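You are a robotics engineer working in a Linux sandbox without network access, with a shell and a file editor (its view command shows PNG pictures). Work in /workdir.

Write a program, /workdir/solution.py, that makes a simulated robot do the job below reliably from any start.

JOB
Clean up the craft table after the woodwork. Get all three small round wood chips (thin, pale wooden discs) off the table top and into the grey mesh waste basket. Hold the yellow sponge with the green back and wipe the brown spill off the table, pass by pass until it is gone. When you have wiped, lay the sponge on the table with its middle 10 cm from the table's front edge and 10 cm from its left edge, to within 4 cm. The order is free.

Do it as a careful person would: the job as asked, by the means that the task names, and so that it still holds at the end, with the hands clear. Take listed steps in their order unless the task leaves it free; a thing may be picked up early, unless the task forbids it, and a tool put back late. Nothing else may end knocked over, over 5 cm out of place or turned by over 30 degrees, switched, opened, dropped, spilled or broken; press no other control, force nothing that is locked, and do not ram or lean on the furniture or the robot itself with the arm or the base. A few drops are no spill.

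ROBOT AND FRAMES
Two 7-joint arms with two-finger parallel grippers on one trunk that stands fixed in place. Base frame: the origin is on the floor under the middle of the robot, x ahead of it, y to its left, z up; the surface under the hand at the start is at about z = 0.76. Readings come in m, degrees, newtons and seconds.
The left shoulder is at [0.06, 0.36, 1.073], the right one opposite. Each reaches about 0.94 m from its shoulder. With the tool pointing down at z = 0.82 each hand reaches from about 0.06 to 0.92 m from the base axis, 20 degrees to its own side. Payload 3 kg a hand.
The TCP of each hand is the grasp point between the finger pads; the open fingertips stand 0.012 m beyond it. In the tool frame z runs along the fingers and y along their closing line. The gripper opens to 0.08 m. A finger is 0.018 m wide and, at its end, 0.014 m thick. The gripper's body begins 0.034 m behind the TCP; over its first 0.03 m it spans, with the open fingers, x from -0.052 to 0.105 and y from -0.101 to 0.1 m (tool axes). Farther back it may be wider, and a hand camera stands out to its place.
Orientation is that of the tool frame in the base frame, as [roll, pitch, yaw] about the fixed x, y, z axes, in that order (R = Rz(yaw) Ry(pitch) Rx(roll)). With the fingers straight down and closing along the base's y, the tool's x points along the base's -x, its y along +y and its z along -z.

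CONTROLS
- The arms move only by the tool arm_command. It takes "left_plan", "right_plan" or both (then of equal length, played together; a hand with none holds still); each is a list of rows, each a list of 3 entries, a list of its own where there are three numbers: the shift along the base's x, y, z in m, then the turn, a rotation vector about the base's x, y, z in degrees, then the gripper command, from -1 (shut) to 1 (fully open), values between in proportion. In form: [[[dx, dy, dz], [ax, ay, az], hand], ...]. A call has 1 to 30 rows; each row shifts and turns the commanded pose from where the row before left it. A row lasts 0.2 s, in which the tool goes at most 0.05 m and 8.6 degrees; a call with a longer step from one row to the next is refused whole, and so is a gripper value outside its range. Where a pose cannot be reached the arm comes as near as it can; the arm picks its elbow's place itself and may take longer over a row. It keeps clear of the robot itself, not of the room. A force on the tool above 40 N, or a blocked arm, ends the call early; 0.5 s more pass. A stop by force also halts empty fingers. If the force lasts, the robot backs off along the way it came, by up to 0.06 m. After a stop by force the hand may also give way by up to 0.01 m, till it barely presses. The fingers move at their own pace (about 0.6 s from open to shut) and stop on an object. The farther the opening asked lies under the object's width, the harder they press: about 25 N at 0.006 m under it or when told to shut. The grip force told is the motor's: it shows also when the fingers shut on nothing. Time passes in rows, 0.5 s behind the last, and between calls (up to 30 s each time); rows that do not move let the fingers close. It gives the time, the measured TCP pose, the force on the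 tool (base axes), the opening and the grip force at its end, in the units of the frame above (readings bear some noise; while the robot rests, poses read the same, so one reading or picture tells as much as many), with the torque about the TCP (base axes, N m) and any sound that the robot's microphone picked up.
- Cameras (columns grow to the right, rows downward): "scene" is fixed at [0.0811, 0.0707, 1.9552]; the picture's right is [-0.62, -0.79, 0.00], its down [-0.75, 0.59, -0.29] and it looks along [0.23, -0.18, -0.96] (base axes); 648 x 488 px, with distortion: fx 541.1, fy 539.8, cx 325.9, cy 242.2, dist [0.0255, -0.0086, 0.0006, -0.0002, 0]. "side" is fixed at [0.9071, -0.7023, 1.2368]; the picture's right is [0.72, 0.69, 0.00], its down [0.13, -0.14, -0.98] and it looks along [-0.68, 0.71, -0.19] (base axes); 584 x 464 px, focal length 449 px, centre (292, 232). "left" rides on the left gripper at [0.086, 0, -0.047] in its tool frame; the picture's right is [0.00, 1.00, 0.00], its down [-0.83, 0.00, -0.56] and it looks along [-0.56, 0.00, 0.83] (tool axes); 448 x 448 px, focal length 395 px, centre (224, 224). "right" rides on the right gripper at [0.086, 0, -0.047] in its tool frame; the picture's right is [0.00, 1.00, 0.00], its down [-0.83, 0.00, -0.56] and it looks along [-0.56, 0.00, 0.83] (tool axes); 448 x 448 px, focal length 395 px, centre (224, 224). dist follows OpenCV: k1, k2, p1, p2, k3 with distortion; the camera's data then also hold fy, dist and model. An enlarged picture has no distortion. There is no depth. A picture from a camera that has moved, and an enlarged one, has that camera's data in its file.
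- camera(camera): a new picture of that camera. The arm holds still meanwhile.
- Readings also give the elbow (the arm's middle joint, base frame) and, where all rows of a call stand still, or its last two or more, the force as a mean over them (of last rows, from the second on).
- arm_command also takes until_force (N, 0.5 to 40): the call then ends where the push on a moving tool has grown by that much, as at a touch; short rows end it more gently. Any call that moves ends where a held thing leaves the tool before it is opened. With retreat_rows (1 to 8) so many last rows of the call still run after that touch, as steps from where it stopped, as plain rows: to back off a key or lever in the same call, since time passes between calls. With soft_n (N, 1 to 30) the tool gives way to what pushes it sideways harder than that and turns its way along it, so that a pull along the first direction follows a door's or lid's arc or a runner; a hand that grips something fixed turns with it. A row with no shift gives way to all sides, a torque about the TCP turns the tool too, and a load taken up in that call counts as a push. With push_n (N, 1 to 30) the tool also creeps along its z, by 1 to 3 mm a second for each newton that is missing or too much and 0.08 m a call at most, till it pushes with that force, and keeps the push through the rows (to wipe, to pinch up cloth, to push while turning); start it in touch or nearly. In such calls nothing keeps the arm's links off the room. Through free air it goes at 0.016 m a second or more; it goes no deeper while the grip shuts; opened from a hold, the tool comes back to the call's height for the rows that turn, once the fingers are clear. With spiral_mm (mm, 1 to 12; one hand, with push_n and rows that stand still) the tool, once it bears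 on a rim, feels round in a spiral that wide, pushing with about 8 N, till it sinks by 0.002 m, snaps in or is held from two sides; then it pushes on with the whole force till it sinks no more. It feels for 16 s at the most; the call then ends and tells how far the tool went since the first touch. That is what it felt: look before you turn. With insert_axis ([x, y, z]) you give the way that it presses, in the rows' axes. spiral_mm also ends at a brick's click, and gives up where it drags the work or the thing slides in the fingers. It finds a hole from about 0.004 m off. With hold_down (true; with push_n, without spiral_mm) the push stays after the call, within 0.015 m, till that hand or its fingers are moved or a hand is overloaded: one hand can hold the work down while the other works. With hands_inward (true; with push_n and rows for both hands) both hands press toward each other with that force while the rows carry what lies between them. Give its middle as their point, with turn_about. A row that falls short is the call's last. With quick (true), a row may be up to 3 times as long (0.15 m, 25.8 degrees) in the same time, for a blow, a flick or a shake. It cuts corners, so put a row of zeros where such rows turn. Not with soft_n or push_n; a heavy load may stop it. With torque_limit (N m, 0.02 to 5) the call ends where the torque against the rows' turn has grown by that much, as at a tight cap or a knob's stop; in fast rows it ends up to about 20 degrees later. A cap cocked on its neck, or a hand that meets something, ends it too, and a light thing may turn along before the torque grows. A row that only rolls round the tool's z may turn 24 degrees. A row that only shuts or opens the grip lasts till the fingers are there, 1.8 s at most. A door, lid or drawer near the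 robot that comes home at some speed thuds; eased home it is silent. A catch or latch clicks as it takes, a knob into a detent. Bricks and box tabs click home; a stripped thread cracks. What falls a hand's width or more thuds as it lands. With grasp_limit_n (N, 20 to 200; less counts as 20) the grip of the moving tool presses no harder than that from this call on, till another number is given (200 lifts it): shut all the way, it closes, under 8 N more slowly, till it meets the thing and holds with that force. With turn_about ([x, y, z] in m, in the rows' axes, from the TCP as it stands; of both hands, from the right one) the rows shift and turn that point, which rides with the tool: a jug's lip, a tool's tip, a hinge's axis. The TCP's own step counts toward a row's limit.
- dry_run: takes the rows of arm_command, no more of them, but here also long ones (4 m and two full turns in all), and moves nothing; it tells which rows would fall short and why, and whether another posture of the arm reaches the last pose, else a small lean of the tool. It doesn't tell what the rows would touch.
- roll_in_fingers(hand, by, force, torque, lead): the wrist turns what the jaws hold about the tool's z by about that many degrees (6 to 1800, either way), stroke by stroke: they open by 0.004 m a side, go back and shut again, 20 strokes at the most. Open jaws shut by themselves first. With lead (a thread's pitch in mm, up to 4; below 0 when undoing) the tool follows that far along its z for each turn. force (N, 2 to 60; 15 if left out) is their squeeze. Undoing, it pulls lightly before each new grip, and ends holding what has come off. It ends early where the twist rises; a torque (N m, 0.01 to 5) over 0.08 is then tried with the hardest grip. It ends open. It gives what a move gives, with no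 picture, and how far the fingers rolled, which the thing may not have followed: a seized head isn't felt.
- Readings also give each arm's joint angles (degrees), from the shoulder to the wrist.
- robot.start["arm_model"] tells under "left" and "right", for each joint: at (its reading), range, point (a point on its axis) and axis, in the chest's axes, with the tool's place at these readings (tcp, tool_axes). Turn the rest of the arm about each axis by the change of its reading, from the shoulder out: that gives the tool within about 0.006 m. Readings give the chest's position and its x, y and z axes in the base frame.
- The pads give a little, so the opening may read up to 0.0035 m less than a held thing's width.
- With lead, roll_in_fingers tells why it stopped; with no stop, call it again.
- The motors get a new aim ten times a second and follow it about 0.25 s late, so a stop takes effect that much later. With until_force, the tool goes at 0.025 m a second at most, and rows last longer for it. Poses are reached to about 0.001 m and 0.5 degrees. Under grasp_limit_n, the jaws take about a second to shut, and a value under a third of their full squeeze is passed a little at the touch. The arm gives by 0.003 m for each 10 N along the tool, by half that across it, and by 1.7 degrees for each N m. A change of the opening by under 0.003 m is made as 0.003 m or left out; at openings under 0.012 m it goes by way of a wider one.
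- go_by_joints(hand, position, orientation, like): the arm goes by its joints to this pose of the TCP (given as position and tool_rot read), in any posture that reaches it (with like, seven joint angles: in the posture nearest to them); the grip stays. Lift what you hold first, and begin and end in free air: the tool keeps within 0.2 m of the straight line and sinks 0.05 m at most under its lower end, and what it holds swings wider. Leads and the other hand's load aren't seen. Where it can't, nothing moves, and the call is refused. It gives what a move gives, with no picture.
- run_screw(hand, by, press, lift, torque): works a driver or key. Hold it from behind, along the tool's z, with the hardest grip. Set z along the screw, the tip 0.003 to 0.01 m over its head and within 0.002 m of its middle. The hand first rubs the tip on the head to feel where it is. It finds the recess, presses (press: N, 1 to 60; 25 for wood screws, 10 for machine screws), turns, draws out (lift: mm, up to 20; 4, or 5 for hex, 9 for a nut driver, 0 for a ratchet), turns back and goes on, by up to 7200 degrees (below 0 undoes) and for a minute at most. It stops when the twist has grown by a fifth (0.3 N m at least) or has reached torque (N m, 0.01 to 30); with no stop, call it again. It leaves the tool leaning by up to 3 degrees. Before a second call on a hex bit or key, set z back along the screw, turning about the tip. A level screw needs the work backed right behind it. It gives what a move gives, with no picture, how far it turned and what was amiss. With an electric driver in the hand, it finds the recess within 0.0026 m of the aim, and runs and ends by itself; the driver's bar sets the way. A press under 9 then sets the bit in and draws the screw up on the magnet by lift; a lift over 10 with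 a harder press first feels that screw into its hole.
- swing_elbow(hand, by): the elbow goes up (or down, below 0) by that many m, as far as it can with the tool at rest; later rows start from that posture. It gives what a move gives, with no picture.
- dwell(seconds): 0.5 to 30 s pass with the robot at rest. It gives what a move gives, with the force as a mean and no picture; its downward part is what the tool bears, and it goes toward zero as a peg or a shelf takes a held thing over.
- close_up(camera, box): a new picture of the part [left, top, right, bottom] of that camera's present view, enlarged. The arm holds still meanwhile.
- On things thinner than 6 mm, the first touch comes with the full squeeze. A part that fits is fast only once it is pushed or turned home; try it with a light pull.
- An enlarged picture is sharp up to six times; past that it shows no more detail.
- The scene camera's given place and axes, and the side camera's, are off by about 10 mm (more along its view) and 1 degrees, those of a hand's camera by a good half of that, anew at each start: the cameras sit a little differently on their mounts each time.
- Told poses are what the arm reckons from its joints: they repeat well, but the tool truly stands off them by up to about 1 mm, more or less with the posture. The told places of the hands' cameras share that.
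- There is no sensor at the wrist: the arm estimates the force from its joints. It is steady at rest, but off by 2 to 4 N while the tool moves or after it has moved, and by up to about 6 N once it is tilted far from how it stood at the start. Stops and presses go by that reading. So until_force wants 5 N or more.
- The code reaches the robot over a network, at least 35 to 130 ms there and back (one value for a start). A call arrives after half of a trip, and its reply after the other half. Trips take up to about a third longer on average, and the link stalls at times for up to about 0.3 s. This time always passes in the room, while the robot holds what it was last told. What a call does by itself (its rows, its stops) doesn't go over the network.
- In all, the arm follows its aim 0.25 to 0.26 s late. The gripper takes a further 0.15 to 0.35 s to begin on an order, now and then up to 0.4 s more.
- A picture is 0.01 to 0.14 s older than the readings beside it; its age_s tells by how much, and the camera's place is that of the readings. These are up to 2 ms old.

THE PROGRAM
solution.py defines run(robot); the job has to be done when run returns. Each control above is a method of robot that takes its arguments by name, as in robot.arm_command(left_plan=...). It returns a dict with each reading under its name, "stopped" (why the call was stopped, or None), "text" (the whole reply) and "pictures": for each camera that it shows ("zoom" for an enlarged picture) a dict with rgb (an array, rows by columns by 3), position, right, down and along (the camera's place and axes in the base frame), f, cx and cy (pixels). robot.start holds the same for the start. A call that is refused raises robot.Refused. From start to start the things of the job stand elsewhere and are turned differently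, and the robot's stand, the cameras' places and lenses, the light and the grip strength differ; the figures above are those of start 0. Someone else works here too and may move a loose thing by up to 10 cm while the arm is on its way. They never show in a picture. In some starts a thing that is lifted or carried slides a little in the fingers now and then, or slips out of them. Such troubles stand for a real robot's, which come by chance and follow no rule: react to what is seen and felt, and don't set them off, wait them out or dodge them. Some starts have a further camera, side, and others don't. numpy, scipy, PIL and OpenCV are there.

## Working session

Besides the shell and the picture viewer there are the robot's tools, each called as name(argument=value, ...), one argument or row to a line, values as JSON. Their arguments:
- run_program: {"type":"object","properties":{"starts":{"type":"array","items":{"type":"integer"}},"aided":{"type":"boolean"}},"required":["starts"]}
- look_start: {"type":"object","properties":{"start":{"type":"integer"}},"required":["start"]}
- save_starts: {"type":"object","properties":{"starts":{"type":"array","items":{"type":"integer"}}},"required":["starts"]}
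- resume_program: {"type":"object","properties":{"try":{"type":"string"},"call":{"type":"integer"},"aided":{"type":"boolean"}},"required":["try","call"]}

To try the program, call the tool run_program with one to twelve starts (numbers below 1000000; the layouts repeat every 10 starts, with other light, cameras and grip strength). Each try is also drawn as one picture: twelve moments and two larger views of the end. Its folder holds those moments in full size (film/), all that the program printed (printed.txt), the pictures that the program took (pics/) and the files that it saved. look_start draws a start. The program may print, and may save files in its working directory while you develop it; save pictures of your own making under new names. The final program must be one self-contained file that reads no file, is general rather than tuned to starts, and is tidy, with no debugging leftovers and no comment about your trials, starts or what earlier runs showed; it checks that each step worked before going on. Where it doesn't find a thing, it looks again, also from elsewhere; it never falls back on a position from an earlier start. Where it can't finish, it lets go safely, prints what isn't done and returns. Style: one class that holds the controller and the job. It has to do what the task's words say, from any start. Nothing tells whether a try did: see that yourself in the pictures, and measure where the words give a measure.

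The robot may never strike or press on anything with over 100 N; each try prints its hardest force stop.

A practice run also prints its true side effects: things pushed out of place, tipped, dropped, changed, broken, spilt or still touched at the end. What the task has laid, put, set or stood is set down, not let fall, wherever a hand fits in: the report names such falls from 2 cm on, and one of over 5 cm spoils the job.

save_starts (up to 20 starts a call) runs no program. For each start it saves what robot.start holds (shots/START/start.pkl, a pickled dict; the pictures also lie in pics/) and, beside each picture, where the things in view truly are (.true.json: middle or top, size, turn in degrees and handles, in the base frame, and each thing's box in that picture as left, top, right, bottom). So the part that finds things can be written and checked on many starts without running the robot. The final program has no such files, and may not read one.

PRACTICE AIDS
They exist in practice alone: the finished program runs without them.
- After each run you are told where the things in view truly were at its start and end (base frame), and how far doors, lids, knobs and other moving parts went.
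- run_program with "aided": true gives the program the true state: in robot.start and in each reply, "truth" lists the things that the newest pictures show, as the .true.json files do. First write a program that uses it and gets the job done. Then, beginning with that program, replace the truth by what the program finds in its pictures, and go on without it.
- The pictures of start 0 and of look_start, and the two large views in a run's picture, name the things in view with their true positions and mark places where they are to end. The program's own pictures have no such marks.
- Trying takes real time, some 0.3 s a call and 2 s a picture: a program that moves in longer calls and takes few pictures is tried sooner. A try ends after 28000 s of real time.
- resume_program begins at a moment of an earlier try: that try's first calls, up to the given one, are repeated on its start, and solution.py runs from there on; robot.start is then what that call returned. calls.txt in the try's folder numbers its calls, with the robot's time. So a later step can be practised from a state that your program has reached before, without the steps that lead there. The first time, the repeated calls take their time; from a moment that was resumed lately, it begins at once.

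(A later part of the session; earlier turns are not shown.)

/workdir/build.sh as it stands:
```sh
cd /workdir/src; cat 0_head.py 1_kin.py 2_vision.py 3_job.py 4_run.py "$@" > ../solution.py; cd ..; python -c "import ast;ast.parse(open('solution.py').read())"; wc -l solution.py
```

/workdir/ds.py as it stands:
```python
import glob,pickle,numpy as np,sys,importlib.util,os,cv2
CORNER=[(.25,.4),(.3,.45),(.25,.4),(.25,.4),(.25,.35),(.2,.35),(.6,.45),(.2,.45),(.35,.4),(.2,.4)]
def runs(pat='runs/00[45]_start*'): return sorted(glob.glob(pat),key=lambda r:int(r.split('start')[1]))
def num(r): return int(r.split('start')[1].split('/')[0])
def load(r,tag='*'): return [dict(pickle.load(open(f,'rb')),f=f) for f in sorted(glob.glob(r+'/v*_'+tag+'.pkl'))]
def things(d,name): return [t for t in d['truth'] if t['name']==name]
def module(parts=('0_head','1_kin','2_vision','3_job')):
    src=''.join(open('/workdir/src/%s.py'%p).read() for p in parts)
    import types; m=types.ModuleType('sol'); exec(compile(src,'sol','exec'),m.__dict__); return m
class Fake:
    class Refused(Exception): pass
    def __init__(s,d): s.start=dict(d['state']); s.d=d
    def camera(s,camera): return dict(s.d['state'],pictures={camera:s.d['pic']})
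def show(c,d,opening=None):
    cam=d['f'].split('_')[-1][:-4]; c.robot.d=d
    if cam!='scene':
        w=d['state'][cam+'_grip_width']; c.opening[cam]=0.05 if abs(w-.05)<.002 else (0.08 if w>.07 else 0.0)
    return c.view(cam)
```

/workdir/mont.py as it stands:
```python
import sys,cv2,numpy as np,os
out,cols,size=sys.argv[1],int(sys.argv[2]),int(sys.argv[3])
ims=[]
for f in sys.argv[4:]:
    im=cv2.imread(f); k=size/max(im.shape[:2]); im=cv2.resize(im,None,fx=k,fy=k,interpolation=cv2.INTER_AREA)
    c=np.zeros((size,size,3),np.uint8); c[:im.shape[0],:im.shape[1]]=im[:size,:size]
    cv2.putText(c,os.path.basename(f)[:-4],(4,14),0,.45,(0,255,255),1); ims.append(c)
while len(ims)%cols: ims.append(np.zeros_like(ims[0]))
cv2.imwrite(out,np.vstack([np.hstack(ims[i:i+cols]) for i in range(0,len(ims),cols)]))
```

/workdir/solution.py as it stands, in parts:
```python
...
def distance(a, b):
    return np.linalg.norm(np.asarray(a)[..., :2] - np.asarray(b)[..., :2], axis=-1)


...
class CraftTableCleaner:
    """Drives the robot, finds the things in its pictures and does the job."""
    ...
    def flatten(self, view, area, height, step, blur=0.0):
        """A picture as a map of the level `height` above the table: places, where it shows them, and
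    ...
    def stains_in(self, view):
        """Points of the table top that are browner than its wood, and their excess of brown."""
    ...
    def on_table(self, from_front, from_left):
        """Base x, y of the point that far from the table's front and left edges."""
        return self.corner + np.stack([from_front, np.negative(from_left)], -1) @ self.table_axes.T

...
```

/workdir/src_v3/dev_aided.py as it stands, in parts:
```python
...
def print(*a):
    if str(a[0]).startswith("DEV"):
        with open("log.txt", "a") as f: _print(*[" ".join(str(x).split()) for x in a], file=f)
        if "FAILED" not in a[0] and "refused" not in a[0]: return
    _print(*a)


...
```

View /workdir/m.png

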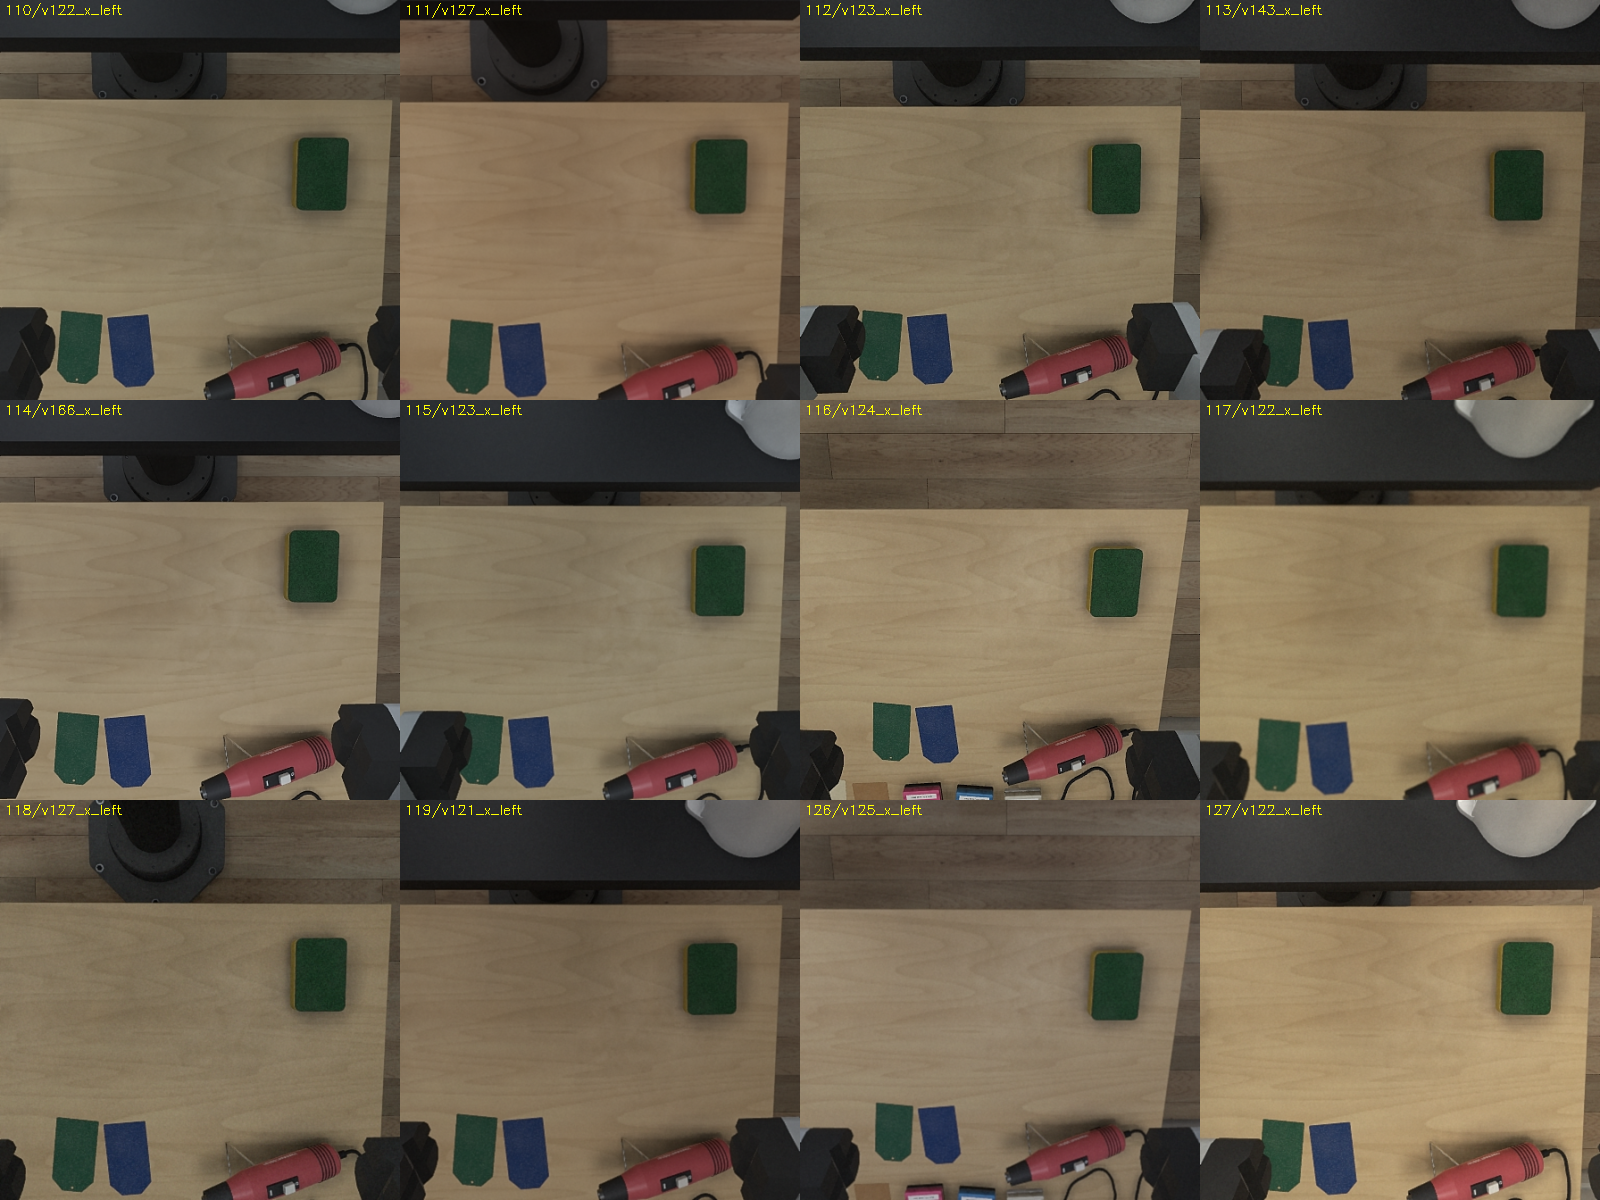

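```bash
cd /workdir; cat > b12.py <<'EOF'
import ds,numpy as np
m=ds.module()
for r in ds.runs('runs/014_start*'):
    V=ds.load(r,'x_left'); c=m.CraftTableCleaner(ds.Fake(V[0])); c.corner=np.array(ds.CORNER[ds.num(r)%10]); c.basket=c.on_table(.12,.7)
    for d in V[:5]: ds.show(c,d)
    v=ds.show(c,V[-2]); p,b=c.stains_in(v); mid=c.on_table(.095,.26)
    pl,sh,l,re,bl=c.flatten(v,(mid-.07,mid+.07),0,.001,.0012); e=re-bl; e-=np.median(e)
    print(r,'nearest other stain %.3f'%m.distance(p,mid).min(),'max excess on the wiped patch %.3f'%e.max())
EOF
python b12.py; sh build.sh; md5sum solution.py; cp -r src src_v4; cp solution.py final_candidate.py
```

```text
runs/014_start110 nearest other stain 0.270 max excess on the wiped patch 0.039
runs/014_start111 nearest other stain 0.269 max excess on the wiped patch 0.052
runs/014_start112 nearest other stain 0.273 max excess on the wiped patch 0.052
runs/014_start113 nearest other stain 0.272 max excess on the wiped patch 0.055
runs/014_start114 nearest other stain 0.271 max excess on the wiped patch 0.049
runs/014_start115 nearest other stain 0.277 max excess on the wiped patch 0.044
runs/014_start116 nearest other stain 0.269 max excess on the wiped patch 0.067
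runs/014_start117 nearest other stain 0.264 max excess on the wiped patch 0.062
runs/014_start118 nearest other stain 0.275 max excess on the wiped patch 0.057
runs/014_start119 nearest other stain 0.267 max excess on the wiped patch 0.048
runs/014_start126 nearest other stain 0.276 max excess on the wiped patch 0.059
runs/014_start127 nearest other stain 0.260 max excess on the wiped patch 0.058
981 solution.py
ae9c36891d32eab051789a5d2bf9685a  solution.py
```

run_program(
  starts=[20480,31591,42602,53713,64824,75935,86046,97157,108268,219379,330484,441597],
)

```text
start 20480: the program ran to its end; ended at 198 s after 131 calls; force stops 0; side effects: none; picture: runs/015_start20480/film.png
truly, at the start (base frame, m): wooden disc middle [0.392, -0.042, 0.762], turned 157.0 degrees; waste paper basket middle [0.354, -0.272, 0.905], turned 179.0 degrees; wooden disc middle [0.503, -0.086, 0.762], turned -33.0 degrees; wooden disc middle [0.485, 0.004, 0.762], turned -165.0 degrees; sponge middle [0.451, 0.306, 0.776]
truly, at the end (base frame, m): wooden disc middle [0.343, -0.292, 0.766], turned 170.0 degrees; waste paper basket middle [0.354, -0.272, 0.905], turned 179.0 degrees; wooden disc middle [0.342, -0.248, 0.766], turned -7.0 degrees; wooden disc middle [0.38, -0.27, 0.766], turned 172.0 degrees; sponge middle [0.351, 0.295, 0.776]; table front strip top [0.385, -0.5, 0.76], turned -90.0 degrees
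truly, parts that move: heat tool switch slides from 0 (shut) to 10 (open) mm: -0 at the start, -0 to -0 on the way, -0 at the end
Done: the chips are in the basket, the spill is gone and the sponge lies at its place.

start 31591: the program ran to its end; ended at 227 s after 151 calls; force stops 0; side effects: none; picture: runs/015_start31591/film.png
truly, at the start (base frame, m): wooden disc middle [0.503, -0.012, 0.762], turned 108.0 degrees; waste paper basket middle [0.425, -0.276, 0.905], turned 11.0 degrees; wooden disc middle [0.542, 0.124, 0.762], turned 66.0 degrees; wooden disc middle [0.329, -0.004, 0.762], turned -103.0 degrees; sponge middle [0.428, 0.337, 0.776]; table front strip top [0.435, -0.45, 0.76], turned -90.0 degrees
truly, at the end (base frame, m): wooden disc middle [0.409, -0.3, 0.766], turned 129.0 degrees; waste paper basket middle [0.421, -0.286, 0.905], turned 12.0 degrees; wooden disc middle [0.409, -0.264, 0.766], turned 46.0 degrees; wooden disc middle [0.448, -0.285, 0.766], turned -158.0 degrees; sponge middle [0.401, 0.345, 0.776]; table front strip top [0.435, -0.45, 0.76], turned -90.0 degrees
truly, parts that move: heat tool switch slides from 0 (shut) to 10 (open) mm: -0 at the start, -0 to -0 on the way, -0 at the end
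Done: the chips are in the basket, the spill is gone and the sponge lies at its place.

start 42602: the program ran to its end; ended at 194 s after 130 calls; force stops 0; side effects: none; picture: runs/015_start42602/film.png
truly, at the start (base frame, m): wooden disc middle [0.436, -0.074, 0.762], turned -5.0 degrees; waste paper basket middle [0.369, -0.284, 0.905], turned 7.0 degrees; wooden disc middle [0.457, 0.002, 0.762], turned 158.0 degrees; wooden disc middle [0.262, 0.128, 0.762], turned 73.0 degrees; sponge middle [0.468, 0.29, 0.776]; table front strip top [0.385, -0.5, 0.76], turned -90.0 degrees
truly, at the end (base frame, m): wooden disc middle [0.355, -0.267, 0.766], turned 25.0 degrees; waste paper basket middle [0.369, -0.284, 0.905], turned 7.0 degrees; wooden disc middle [0.355, -0.31, 0.766], turned 133.0 degrees; wooden disc middle [0.394, -0.293, 0.766], turned 14.0 degrees; sponge middle [0.353, 0.298, 0.776]; table front strip top [0.385, -0.5, 0.76], turned -90.0 degrees
truly, parts that move: heat tool switch slides from 0 (shut) to 10 (open) mm: -0 at the start, -0 to -0 on the way, -0 at the end
Done: the chips are in the basket, the spill is gone and the sponge lies at its place.

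start 53713: the program ran to its end; ended at 200 s after 128 calls; force stops 0; side effects: none; picture: runs/015_start53713/film.png
truly, at the start (base frame, m): wooden disc middle [0.475, -0.03, 0.762], turned -115.0 degrees; waste paper basket middle [0.4, -0.25, 0.905], turned -90.0 degrees; wooden disc middle [0.269, 0.186, 0.762], turned -129.0 degrees; wooden disc middle [0.382, -0.034, 0.762], turned -36.0 degrees; sponge middle [0.383, 0.235, 0.776]; table front strip top [0.385, -0.5, 0.76], turned -90.0 degrees
truly, at the end (base frame, m): wooden disc middle [0.385, -0.263, 0.766], turned -89.0 degrees; waste paper basket middle [0.4, -0.25, 0.905], turned -90.0 degrees; wooden disc middle [0.423, -0.242, 0.766], turned 167.0 degrees; wooden disc middle [0.381, -0.216, 0.766], turned -34.0 degrees; sponge middle [0.352, 0.297, 0.776]; table front strip top [0.385, -0.5, 0.76], turned -90.0 degrees
truly, parts that move: heat tool switch slides from 0 (shut) to 10 (open) mm: -0 at the start, -0 to -0 on the way, -0 at the end
Done: the chips are in the basket, the spill is gone and the sponge lies at its place.

start 64824: the program ran to its end; ended at 196 s after 128 calls; force stops 0; side effects: none; picture: runs/015_start64824/film.png
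truly, at the start (base frame, m): wooden disc middle [0.402, -0.118, 0.762], turned 89.0 degrees; waste paper basket middle [0.366, -0.305, 0.905], turned -164.0 degrees; wooden disc middle [0.344, -0.016, 0.762], turned 13.0 degrees; wooden disc middle [0.491, -0.036, 0.762], turned 162.0 degrees; sponge middle [0.461, 0.256, 0.776]; patterned paper pad middle [0.992, -0.29, 1.234], turned -88.0 degrees
truly, at the end (base frame, m): wooden disc middle [0.351, -0.324, 0.766], turned 106.0 degrees; waste paper basket middle [0.366, -0.305, 0.905], turned -164.0 degrees; wooden disc middle [0.355, -0.282, 0.766], turned 0.0 degrees; wooden disc middle [0.387, -0.315, 0.766], turned 142.0 degrees; sponge middle [0.352, 0.246, 0.776]; table front strip top [0.385, -0.55, 0.76], turned -90.0 degrees
truly, parts that move: heat tool switch slides from 0 (shut) to 10 (open) mm: -0 at the start, -0 to -0 on the way, -0 at the end
Done: the chips are in the basket, the spill is gone and the sponge lies at its place.

start 75935: the program ran to its end; ended at 190 s after 126 calls; force stops 0; side effects: none; picture: runs/015_start75935/film.png
truly, at the start (base frame, m): wooden disc middle [0.267, -0.176, 0.762], turned -125.0 degrees; waste paper basket middle [0.323, -0.466, 0.905], turned -109.0 degrees; wooden disc middle [0.297, -0.046, 0.762], turned -122.0 degrees; wooden disc middle [0.307, -0.137, 0.762], turned -169.0 degrees; sponge middle [0.443, 0.26, 0.776]; table front strip top [0.335, -0.55, 0.76], turned -90.0 degrees
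truly, at the end (base frame, m): wooden disc middle [0.307, -0.488, 0.766], turned -129.0 degrees; waste paper basket middle [0.323, -0.466, 0.905], turned -109.0 degrees; wooden disc middle [0.348, -0.467, 0.766], turned -128.0 degrees; wooden disc middle [0.307, -0.443, 0.766], turned -177.0 degrees; sponge middle [0.301, 0.244, 0.776]; table front strip top [0.335, -0.55, 0.76], turned -90.0 degrees
truly, parts that move: heat tool switch slides from 0 (shut) to 10 (open) mm: -0 at the start, -0 to -0 on the way, -0 at the end
Done: the chips are in the basket, the spill is gone and the sponge lies at its place.

start 86046: the program ran to its end; ended at 233 s after 150 calls; force stops 0; side effects: none; picture: runs/015_start86046/film.png
truly, at the start (base frame, m): wooden disc middle [0.692, 0.049, 0.762], turned -89.0 degrees; waste paper basket middle [0.717, -0.275, 0.905], turned 106.0 degrees; wooden disc middle [0.629, 0.007, 0.762], turned -13.0 degrees; wooden disc middle [0.665, -0.063, 0.762], turned 85.0 degrees; sponge middle [0.797, 0.35, 0.776]; table front strip top [0.735, -0.45, 0.76], turned -90.0 degrees
truly, at the end (base frame, m): wooden disc middle [0.699, -0.257, 0.766], turned -107.0 degrees; waste paper basket middle [0.717, -0.275, 0.905], turned 106.0 degrees; wooden disc middle [0.733, -0.278, 0.766], turned -25.0 degrees; wooden disc middle [0.704, -0.308, 0.766], turned 59.0 degrees; sponge middle [0.703, 0.349, 0.776]; table front strip top [0.735, -0.45, 0.76], turned -90.0 degrees
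truly, parts that move: heat tool switch slides from 0 (shut) to 10 (open) mm: -0 at the start, -0 to -0 on the way, -0 at the end
Done: the chips are in the basket, the spill is gone and the sponge lies at its place.

start 97157: the program ran to its end; ended at 195 s after 126 calls; force stops 0; side effects: none; picture: runs/015_start97157/film.png
truly, at the start (base frame, m): wooden disc middle [0.369, -0.021, 0.762], turned -51.0 degrees; waste paper basket middle [0.324, -0.226, 0.905], turned 97.0 degrees; wooden disc middle [0.323, 0.02, 0.762], turned 101.0 degrees; wooden disc middle [0.366, 0.141, 0.762], turned -122.0 degrees; sponge middle [0.441, 0.06, 0.776]
truly, at the end (base frame, m): wooden disc middle [0.311, -0.246, 0.766], turned -38.0 degrees; waste paper basket middle [0.324, -0.226, 0.905], turned 97.0 degrees; wooden disc middle [0.311, -0.202, 0.766], turned 87.0 degrees; wooden disc middle [0.348, -0.228, 0.766], turned -150.0 degrees; sponge middle [0.306, 0.35, 0.776]; table front strip top [0.335, -0.45, 0.76], turned -90.0 degrees
truly, parts that move: heat tool switch slides from 0 (shut) to 10 (open) mm: -0 at the start, -0 to -0 on the way, -0 at the end
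Done: the chips are in the basket, the spill is gone and the sponge lies at its place.

start 108268: the program ran to its end; ended at 189 s after 127 calls; force stops 0; side effects: none; picture: runs/015_start108268/film.png
truly, at the start (base frame, m): wooden disc middle [0.401, -0.017, 0.762], turned -25.0 degrees; waste paper basket middle [0.493, -0.333, 0.905], turned -7.0 degrees; wooden disc middle [0.609, -0.154, 0.762], turned -72.0 degrees; wooden disc middle [0.529, -0.115, 0.762], turned -130.0 degrees; sponge middle [0.584, 0.074, 0.776]
truly, at the end (base frame, m): wooden disc middle [0.517, -0.331, 0.766], turned -34.0 degrees; waste paper basket middle [0.493, -0.333, 0.905], turned -7.0 degrees; wooden disc middle [0.479, -0.351, 0.766], turned -43.0 degrees; wooden disc middle [0.479, -0.308, 0.766], turned -113.0 degrees; sponge middle [0.452, 0.299, 0.776]; table front strip top [0.485, -0.5, 0.76], turned -90.0 degrees
truly, parts that move: heat tool switch slides from 0 (shut) to 10 (open) mm: -0 at the start, -0 to -0 on the way, -0 at the end
Done: the chips are in the basket, the spill is gone and the sponge lies at its place.

start 219379: the program ran to its end; ended at 192 s after 124 calls; force stops 0; side effects: none; picture: runs/015_start219379/film.png
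truly, at the start (base frame, m): wooden disc middle [0.394, 0.115, 0.762], turned 105.0 degrees; waste paper basket middle [0.312, -0.443, 0.905], turned -171.0 degrees; wooden disc middle [0.223, -0.011, 0.762], turned -22.0 degrees; wooden disc middle [0.398, -0.089, 0.762], turned -103.0 degrees; sponge middle [0.375, 0.299, 0.776]; table front strip top [0.335, -0.5, 0.76], turned -90.0 degrees
truly, at the end (base frame, m): wooden disc middle [0.305, -0.422, 0.766], turned 66.0 degrees; waste paper basket middle [0.312, -0.443, 0.905], turned -171.0 degrees; wooden disc middle [0.339, -0.448, 0.766], turned -87.0 degrees; wooden disc middle [0.303, -0.467, 0.766], turned -124.0 degrees; sponge middle [0.302, 0.298, 0.776]; table front strip top [0.335, -0.5, 0.76], turned -90.0 degrees
truly, parts that move: heat tool switch slides from 0 (shut) to 10 (open) mm: -0 at the start, -0 to -0 on the way, -0 at the end
Done: the chips are in the basket, the spill is gone and the sponge lies at its place.

start 330484: the program ran to its end; ended at 184 s after 125 calls; force stops 0; side effects: none; picture: runs/015_start330484/film.png
truly, at the start (base frame, m): wooden disc middle [0.402, -0.118, 0.762], turned 89.0 degrees; waste paper basket middle [0.366, -0.305, 0.905], turned -164.0 degrees; wooden disc middle [0.344, -0.016, 0.762], turned 13.0 degrees; wooden disc middle [0.491, -0.036, 0.762], turned 162.0 degrees; sponge middle [0.461, 0.256, 0.776]; table front strip top [0.385, -0.55, 0.76], turned -90.0 degrees
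truly, at the end (base frame, m): wooden disc middle [0.352, -0.322, 0.766], turned 107.0 degrees; waste paper basket middle [0.366, -0.305, 0.905], turned -164.0 degrees; wooden disc middle [0.356, -0.278, 0.766], turned 1.0 degrees; wooden disc middle [0.391, -0.301, 0.766], turned 142.0 degrees; sponge middle [0.35, 0.244, 0.776]; table front strip top [0.385, -0.55, 0.76], turned -90.0 degrees
truly, parts that move: heat tool switch slides from 0 (shut) to 10 (open) mm: -0 at the start, -0 to -0 on the way, -0 at the end
Done: the chips are in the basket, the spill is gone and the sponge lies at its place.

start 441597: the program ran to its end; ended at 187 s after 128 calls; force stops 0; side effects: none; picture: runs/015_start441597/film.png
truly, at the start (base frame, m): wooden disc middle [0.369, -0.021, 0.762], turned -51.0 degrees; waste paper basket middle [0.324, -0.226, 0.905], turned 97.0 degrees; wooden disc middle [0.323, 0.02, 0.762], turned 101.0 degrees; wooden disc middle [0.366, 0.141, 0.762], turned -122.0 degrees; sponge middle [0.441, 0.06, 0.776]; table front strip top [0.335, -0.45, 0.76], turned -90.0 degrees; heat tool switch middle [0.557, 0.3, 0.833], slid to -0.0 (shut 0.0, open 0.01)
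truly, at the end (base frame, m): wooden disc middle [0.314, -0.197, 0.766], turned -36.0 degrees; waste paper basket middle [0.324, -0.226, 0.905], turned 97.0 degrees; wooden disc middle [0.312, -0.237, 0.766], turned 102.0 degrees; wooden disc middle [0.352, -0.22, 0.766], turned -149.0 degrees; sponge middle [0.299, 0.351, 0.776]; table front strip top [0.335, -0.45, 0.76], turned -90.0 degrees
truly, parts that move: heat tool switch slides from 0 (shut) to 10 (open) mm: -0 at the start, -0 to -0 on the way, -0 at the end
Done: the chips are in the basket, the spill is gone and the sponge lies at its place.
```

```bash
cd /workdir; ls runs/015_start31591 runs/015_start31591/film; ls runs/015_start31591/pics | tail -8; head -c 1500 runs/015_start31591/calls.txt; echo; for r in runs/015_start*; do echo -n "$r: "; grep -ciE "held thing" $r/calls.txt; done; python mont.py m.png 4 400 $(for r in runs/015_start*; do ls $r/pics/*left.png | tail -2 | head -1; done)
```

```text
runs/015_start31591:
calls.txt
film
film.png
pics
printed.txt
solution.py

runs/015_start31591/film:
00_0s.png
01_22s.png
02_34s.png
03_52s.png
04_70s.png
05_90s.png
06_105s.png
07_125s.png
08_151s.png
09_178s.png
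10_203s.png
11_227s.png
141_left.json
141_left.png
143_left.json
143_left.png
176_left.json
176_left.png
178_left.json
178_left.png
1 1.2 s arm_command
2 2.4 s arm_command
3 6.9 s go_by_joints
4 8.1 s go_by_joints
5 8.2 s camera
6 9.6 s go_by_joints
7 9.7 s camera
8 13.6 s go_by_joints
9 17.9 s go_by_joints
10 18.0 s camera
11 22.3 s go_by_joints
12 22.4 s camera
13 23.3 s arm_command
14 24.3 s go_by_joints
15 28.2 s go_by_joints
16 28.3 s camera
17 29.0 s camera
18 31.0 s go_by_joints
19 32.8 s arm_command
20 32.9 s camera
21 34.4 s arm_command
22 34.4 s camera
23 34.6 s camera
24 35.7 s arm_command
25 35.8 s camera
26 38.1 s arm_command
27 41.1 s arm_command
28 42.8 s arm_command
29 44.0 s arm_command
30 45.2 s arm_command
31 46.6 s arm_command
32 49.3 s arm_command
33 52.1 s arm_command
34 52.2 s camera
35 53.1 s arm_command
36 54.3 s arm_command
37 55.3 s arm_command
38 58.0 s go_by_joints
39 58.0 s camera
40 58.7 s camera
41 60.6 s go_by_joints
42 62.4 s arm_command
43 62.6 s camera
44 63.7 s arm_command
45 63.7 s camera
46 64.0 s camera
47 65.1 s arm_command
48 65.2 s camera
49 67.5 s arm_command
50 70.2 s arm_command
51 72.1 s arm_command
52 73.3 s arm_command
53 74.4 s arm_command
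54 75.2 s arm_command
55 78.0 s arm_command
56 80.4 s arm_command
57 81.7 s arm_command
58 82.5 s arm_command
59 82.6 s camera
60 84.7 s go_by_joints
61 84.8 s camera
62 85.4 s camera
63 87.2 s go_by_joints
64 89.0 s arm_command
65 89.0 s camera
66 89.9 s arm_command
67 90.0 s camera
68 90.2 s camera
69 91.5 s arm_command
70 91.6 s camera
71 93.7 s arm_command
72 97.3 s arm_command
73 99.0 s arm_command
74 100.2 s arm_co
runs/015_start108268: 0
runs/015_start20480: 0
runs/015_start219379: 0
runs/015_start31591: 0
runs/015_start330484: 0
runs/015_start42602: 0
runs/015_start441597: 0
runs/015_start53713: 0
runs/015_start64824: 0
runs/015_start75935: 0
runs/015_start86046: 0
runs/015_start97157: 0
```

View /workdir/m.png

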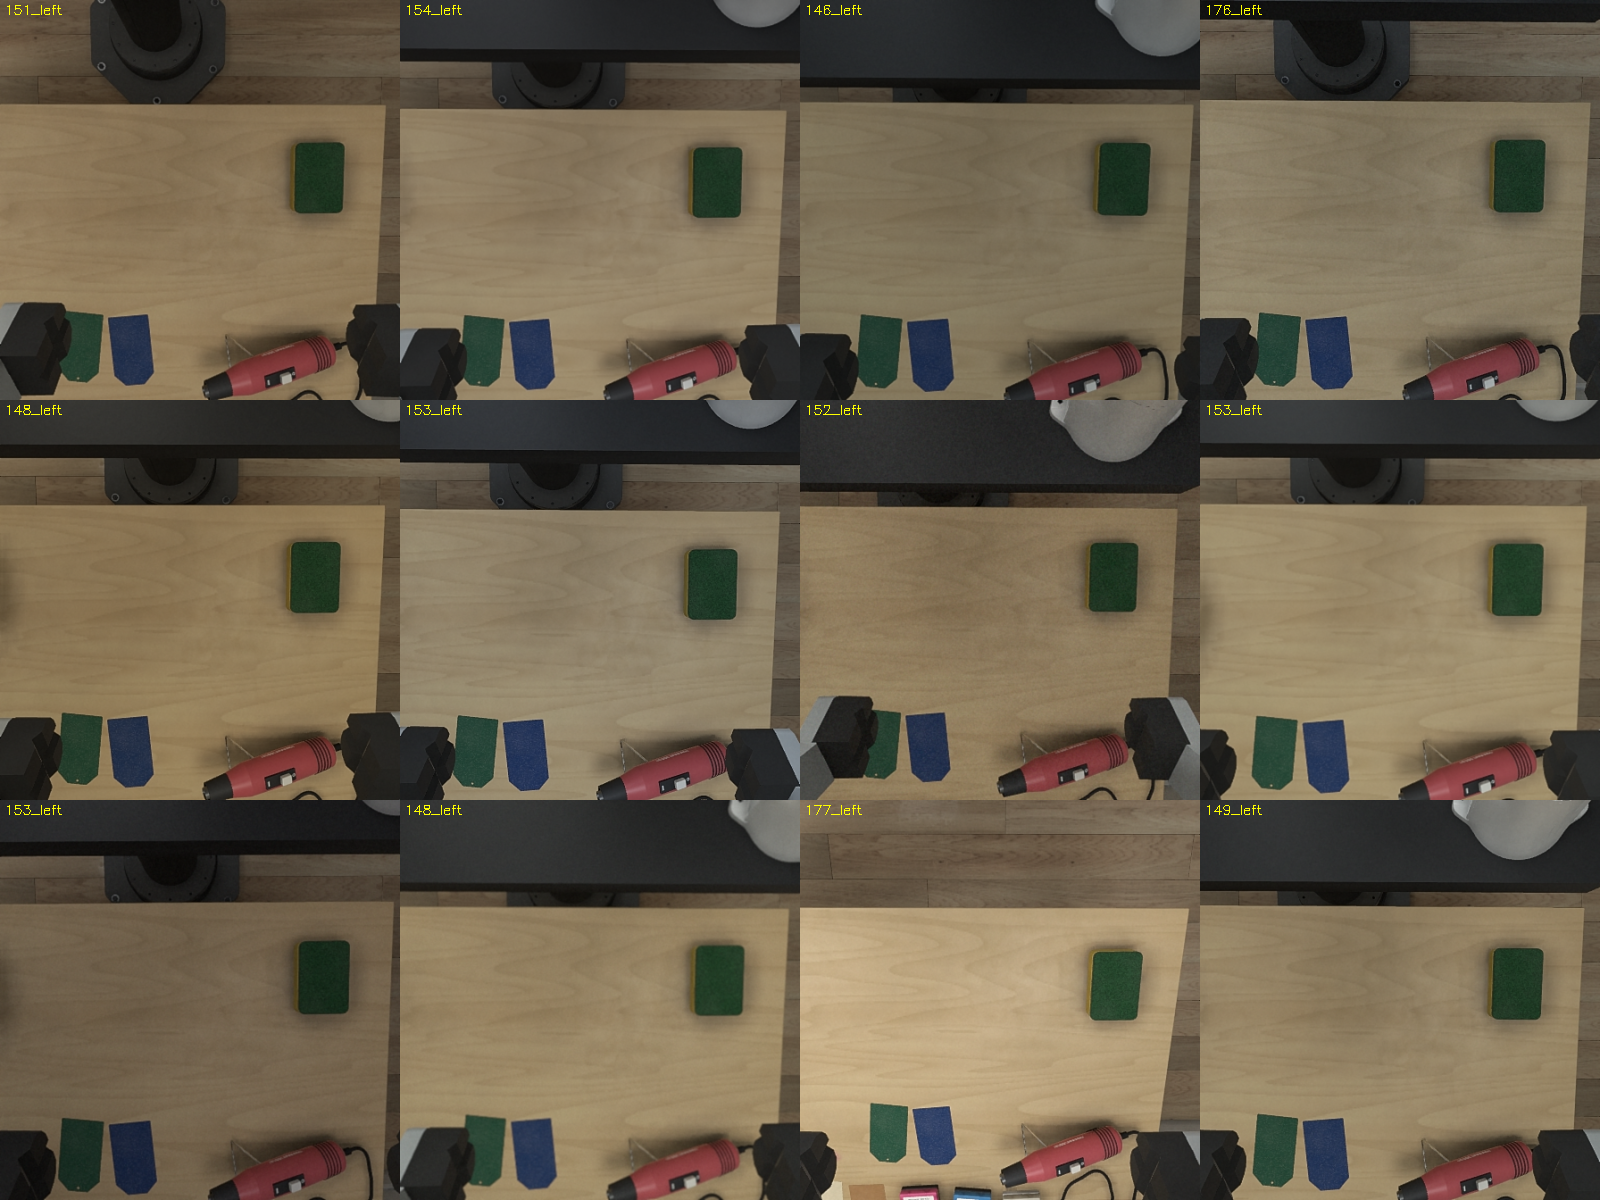

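View /workdir/runs/015_start31591/film.png

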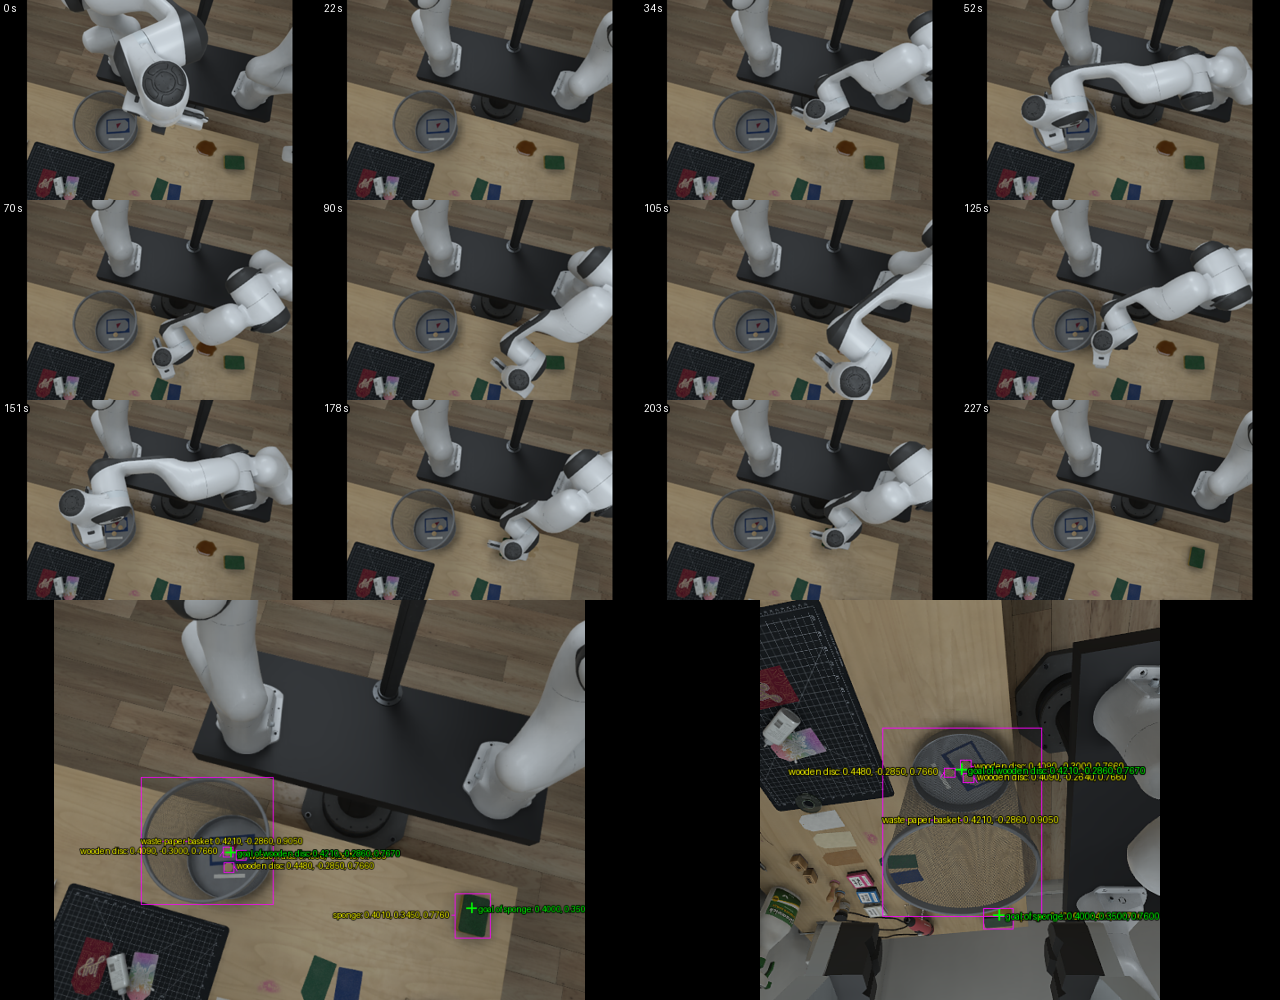

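```bash
cd /workdir; for s in 31591 86046; do ls runs/015_start$s/pics/*.png | sed 's/.*\///; s/.png//' | tr '\n' ' '; echo; done; for r in runs/015_start*; do echo "$r $(grep -c camera $r/calls.txt) cameras, $(grep -c go_by $r/calls.txt) joint moves"; done; python mont.py m.png 7 280 $(ls runs/015_start31591/pics/*_left.png | head -21) $(ls runs/015_start86046/pics/*_left.png | head -21)
```

```text
000_left 000_right 000_scene 000_side 006_left 008_left 012_right 015_right 020_left 021_right 024_right 027_left 028_right 030_left 042_right 048_left 049_right 052_right 055_left 056_right 058_left 071_right 074_left 075_right 078_right 081_left 082_right 084_left 095_right 101_left 104_left 105_right 108_right 111_left 112_right 114_left 126_right 130_right 134_left 136_left 137_right 141_left 143_left 176_left 178_left 
000_left 000_right 000_scene 000_side 006_left 008_left 011_left 015_right 017_right 024_left 025_right 029_right 031_left 032_right 034_left 046_right 051_left 052_right 056_right 058_left 059_right 062_left 074_right 079_left 081_left 082_right 086_right 088_left 089_right 092_left 104_right 106_left 107_right 111_right 113_left 114_right 116_left 127_right 131_right 134_left 136_left 137_right 141_left 143_left 177_left 179_left 
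runs/015_start108268 35 cameras, 20 joint moves
runs/015_start20480 34 cameras, 20 joint moves
runs/015_start219379 34 cameras, 20 joint moves
runs/015_start31591 41 cameras, 22 joint moves
runs/015_start330484 33 cameras, 19 joint moves
runs/015_start42602 33 cameras, 19 joint moves
runs/015_start441597 34 cameras, 20 joint moves
runs/015_start53713 34 cameras, 20 joint moves
runs/015_start64824 34 cameras, 20 joint moves
runs/015_start75935 35 cameras, 21 joint moves
runs/015_start86046 42 cameras, 22 joint moves
runs/015_start97157 33 cameras, 19 joint moves
```

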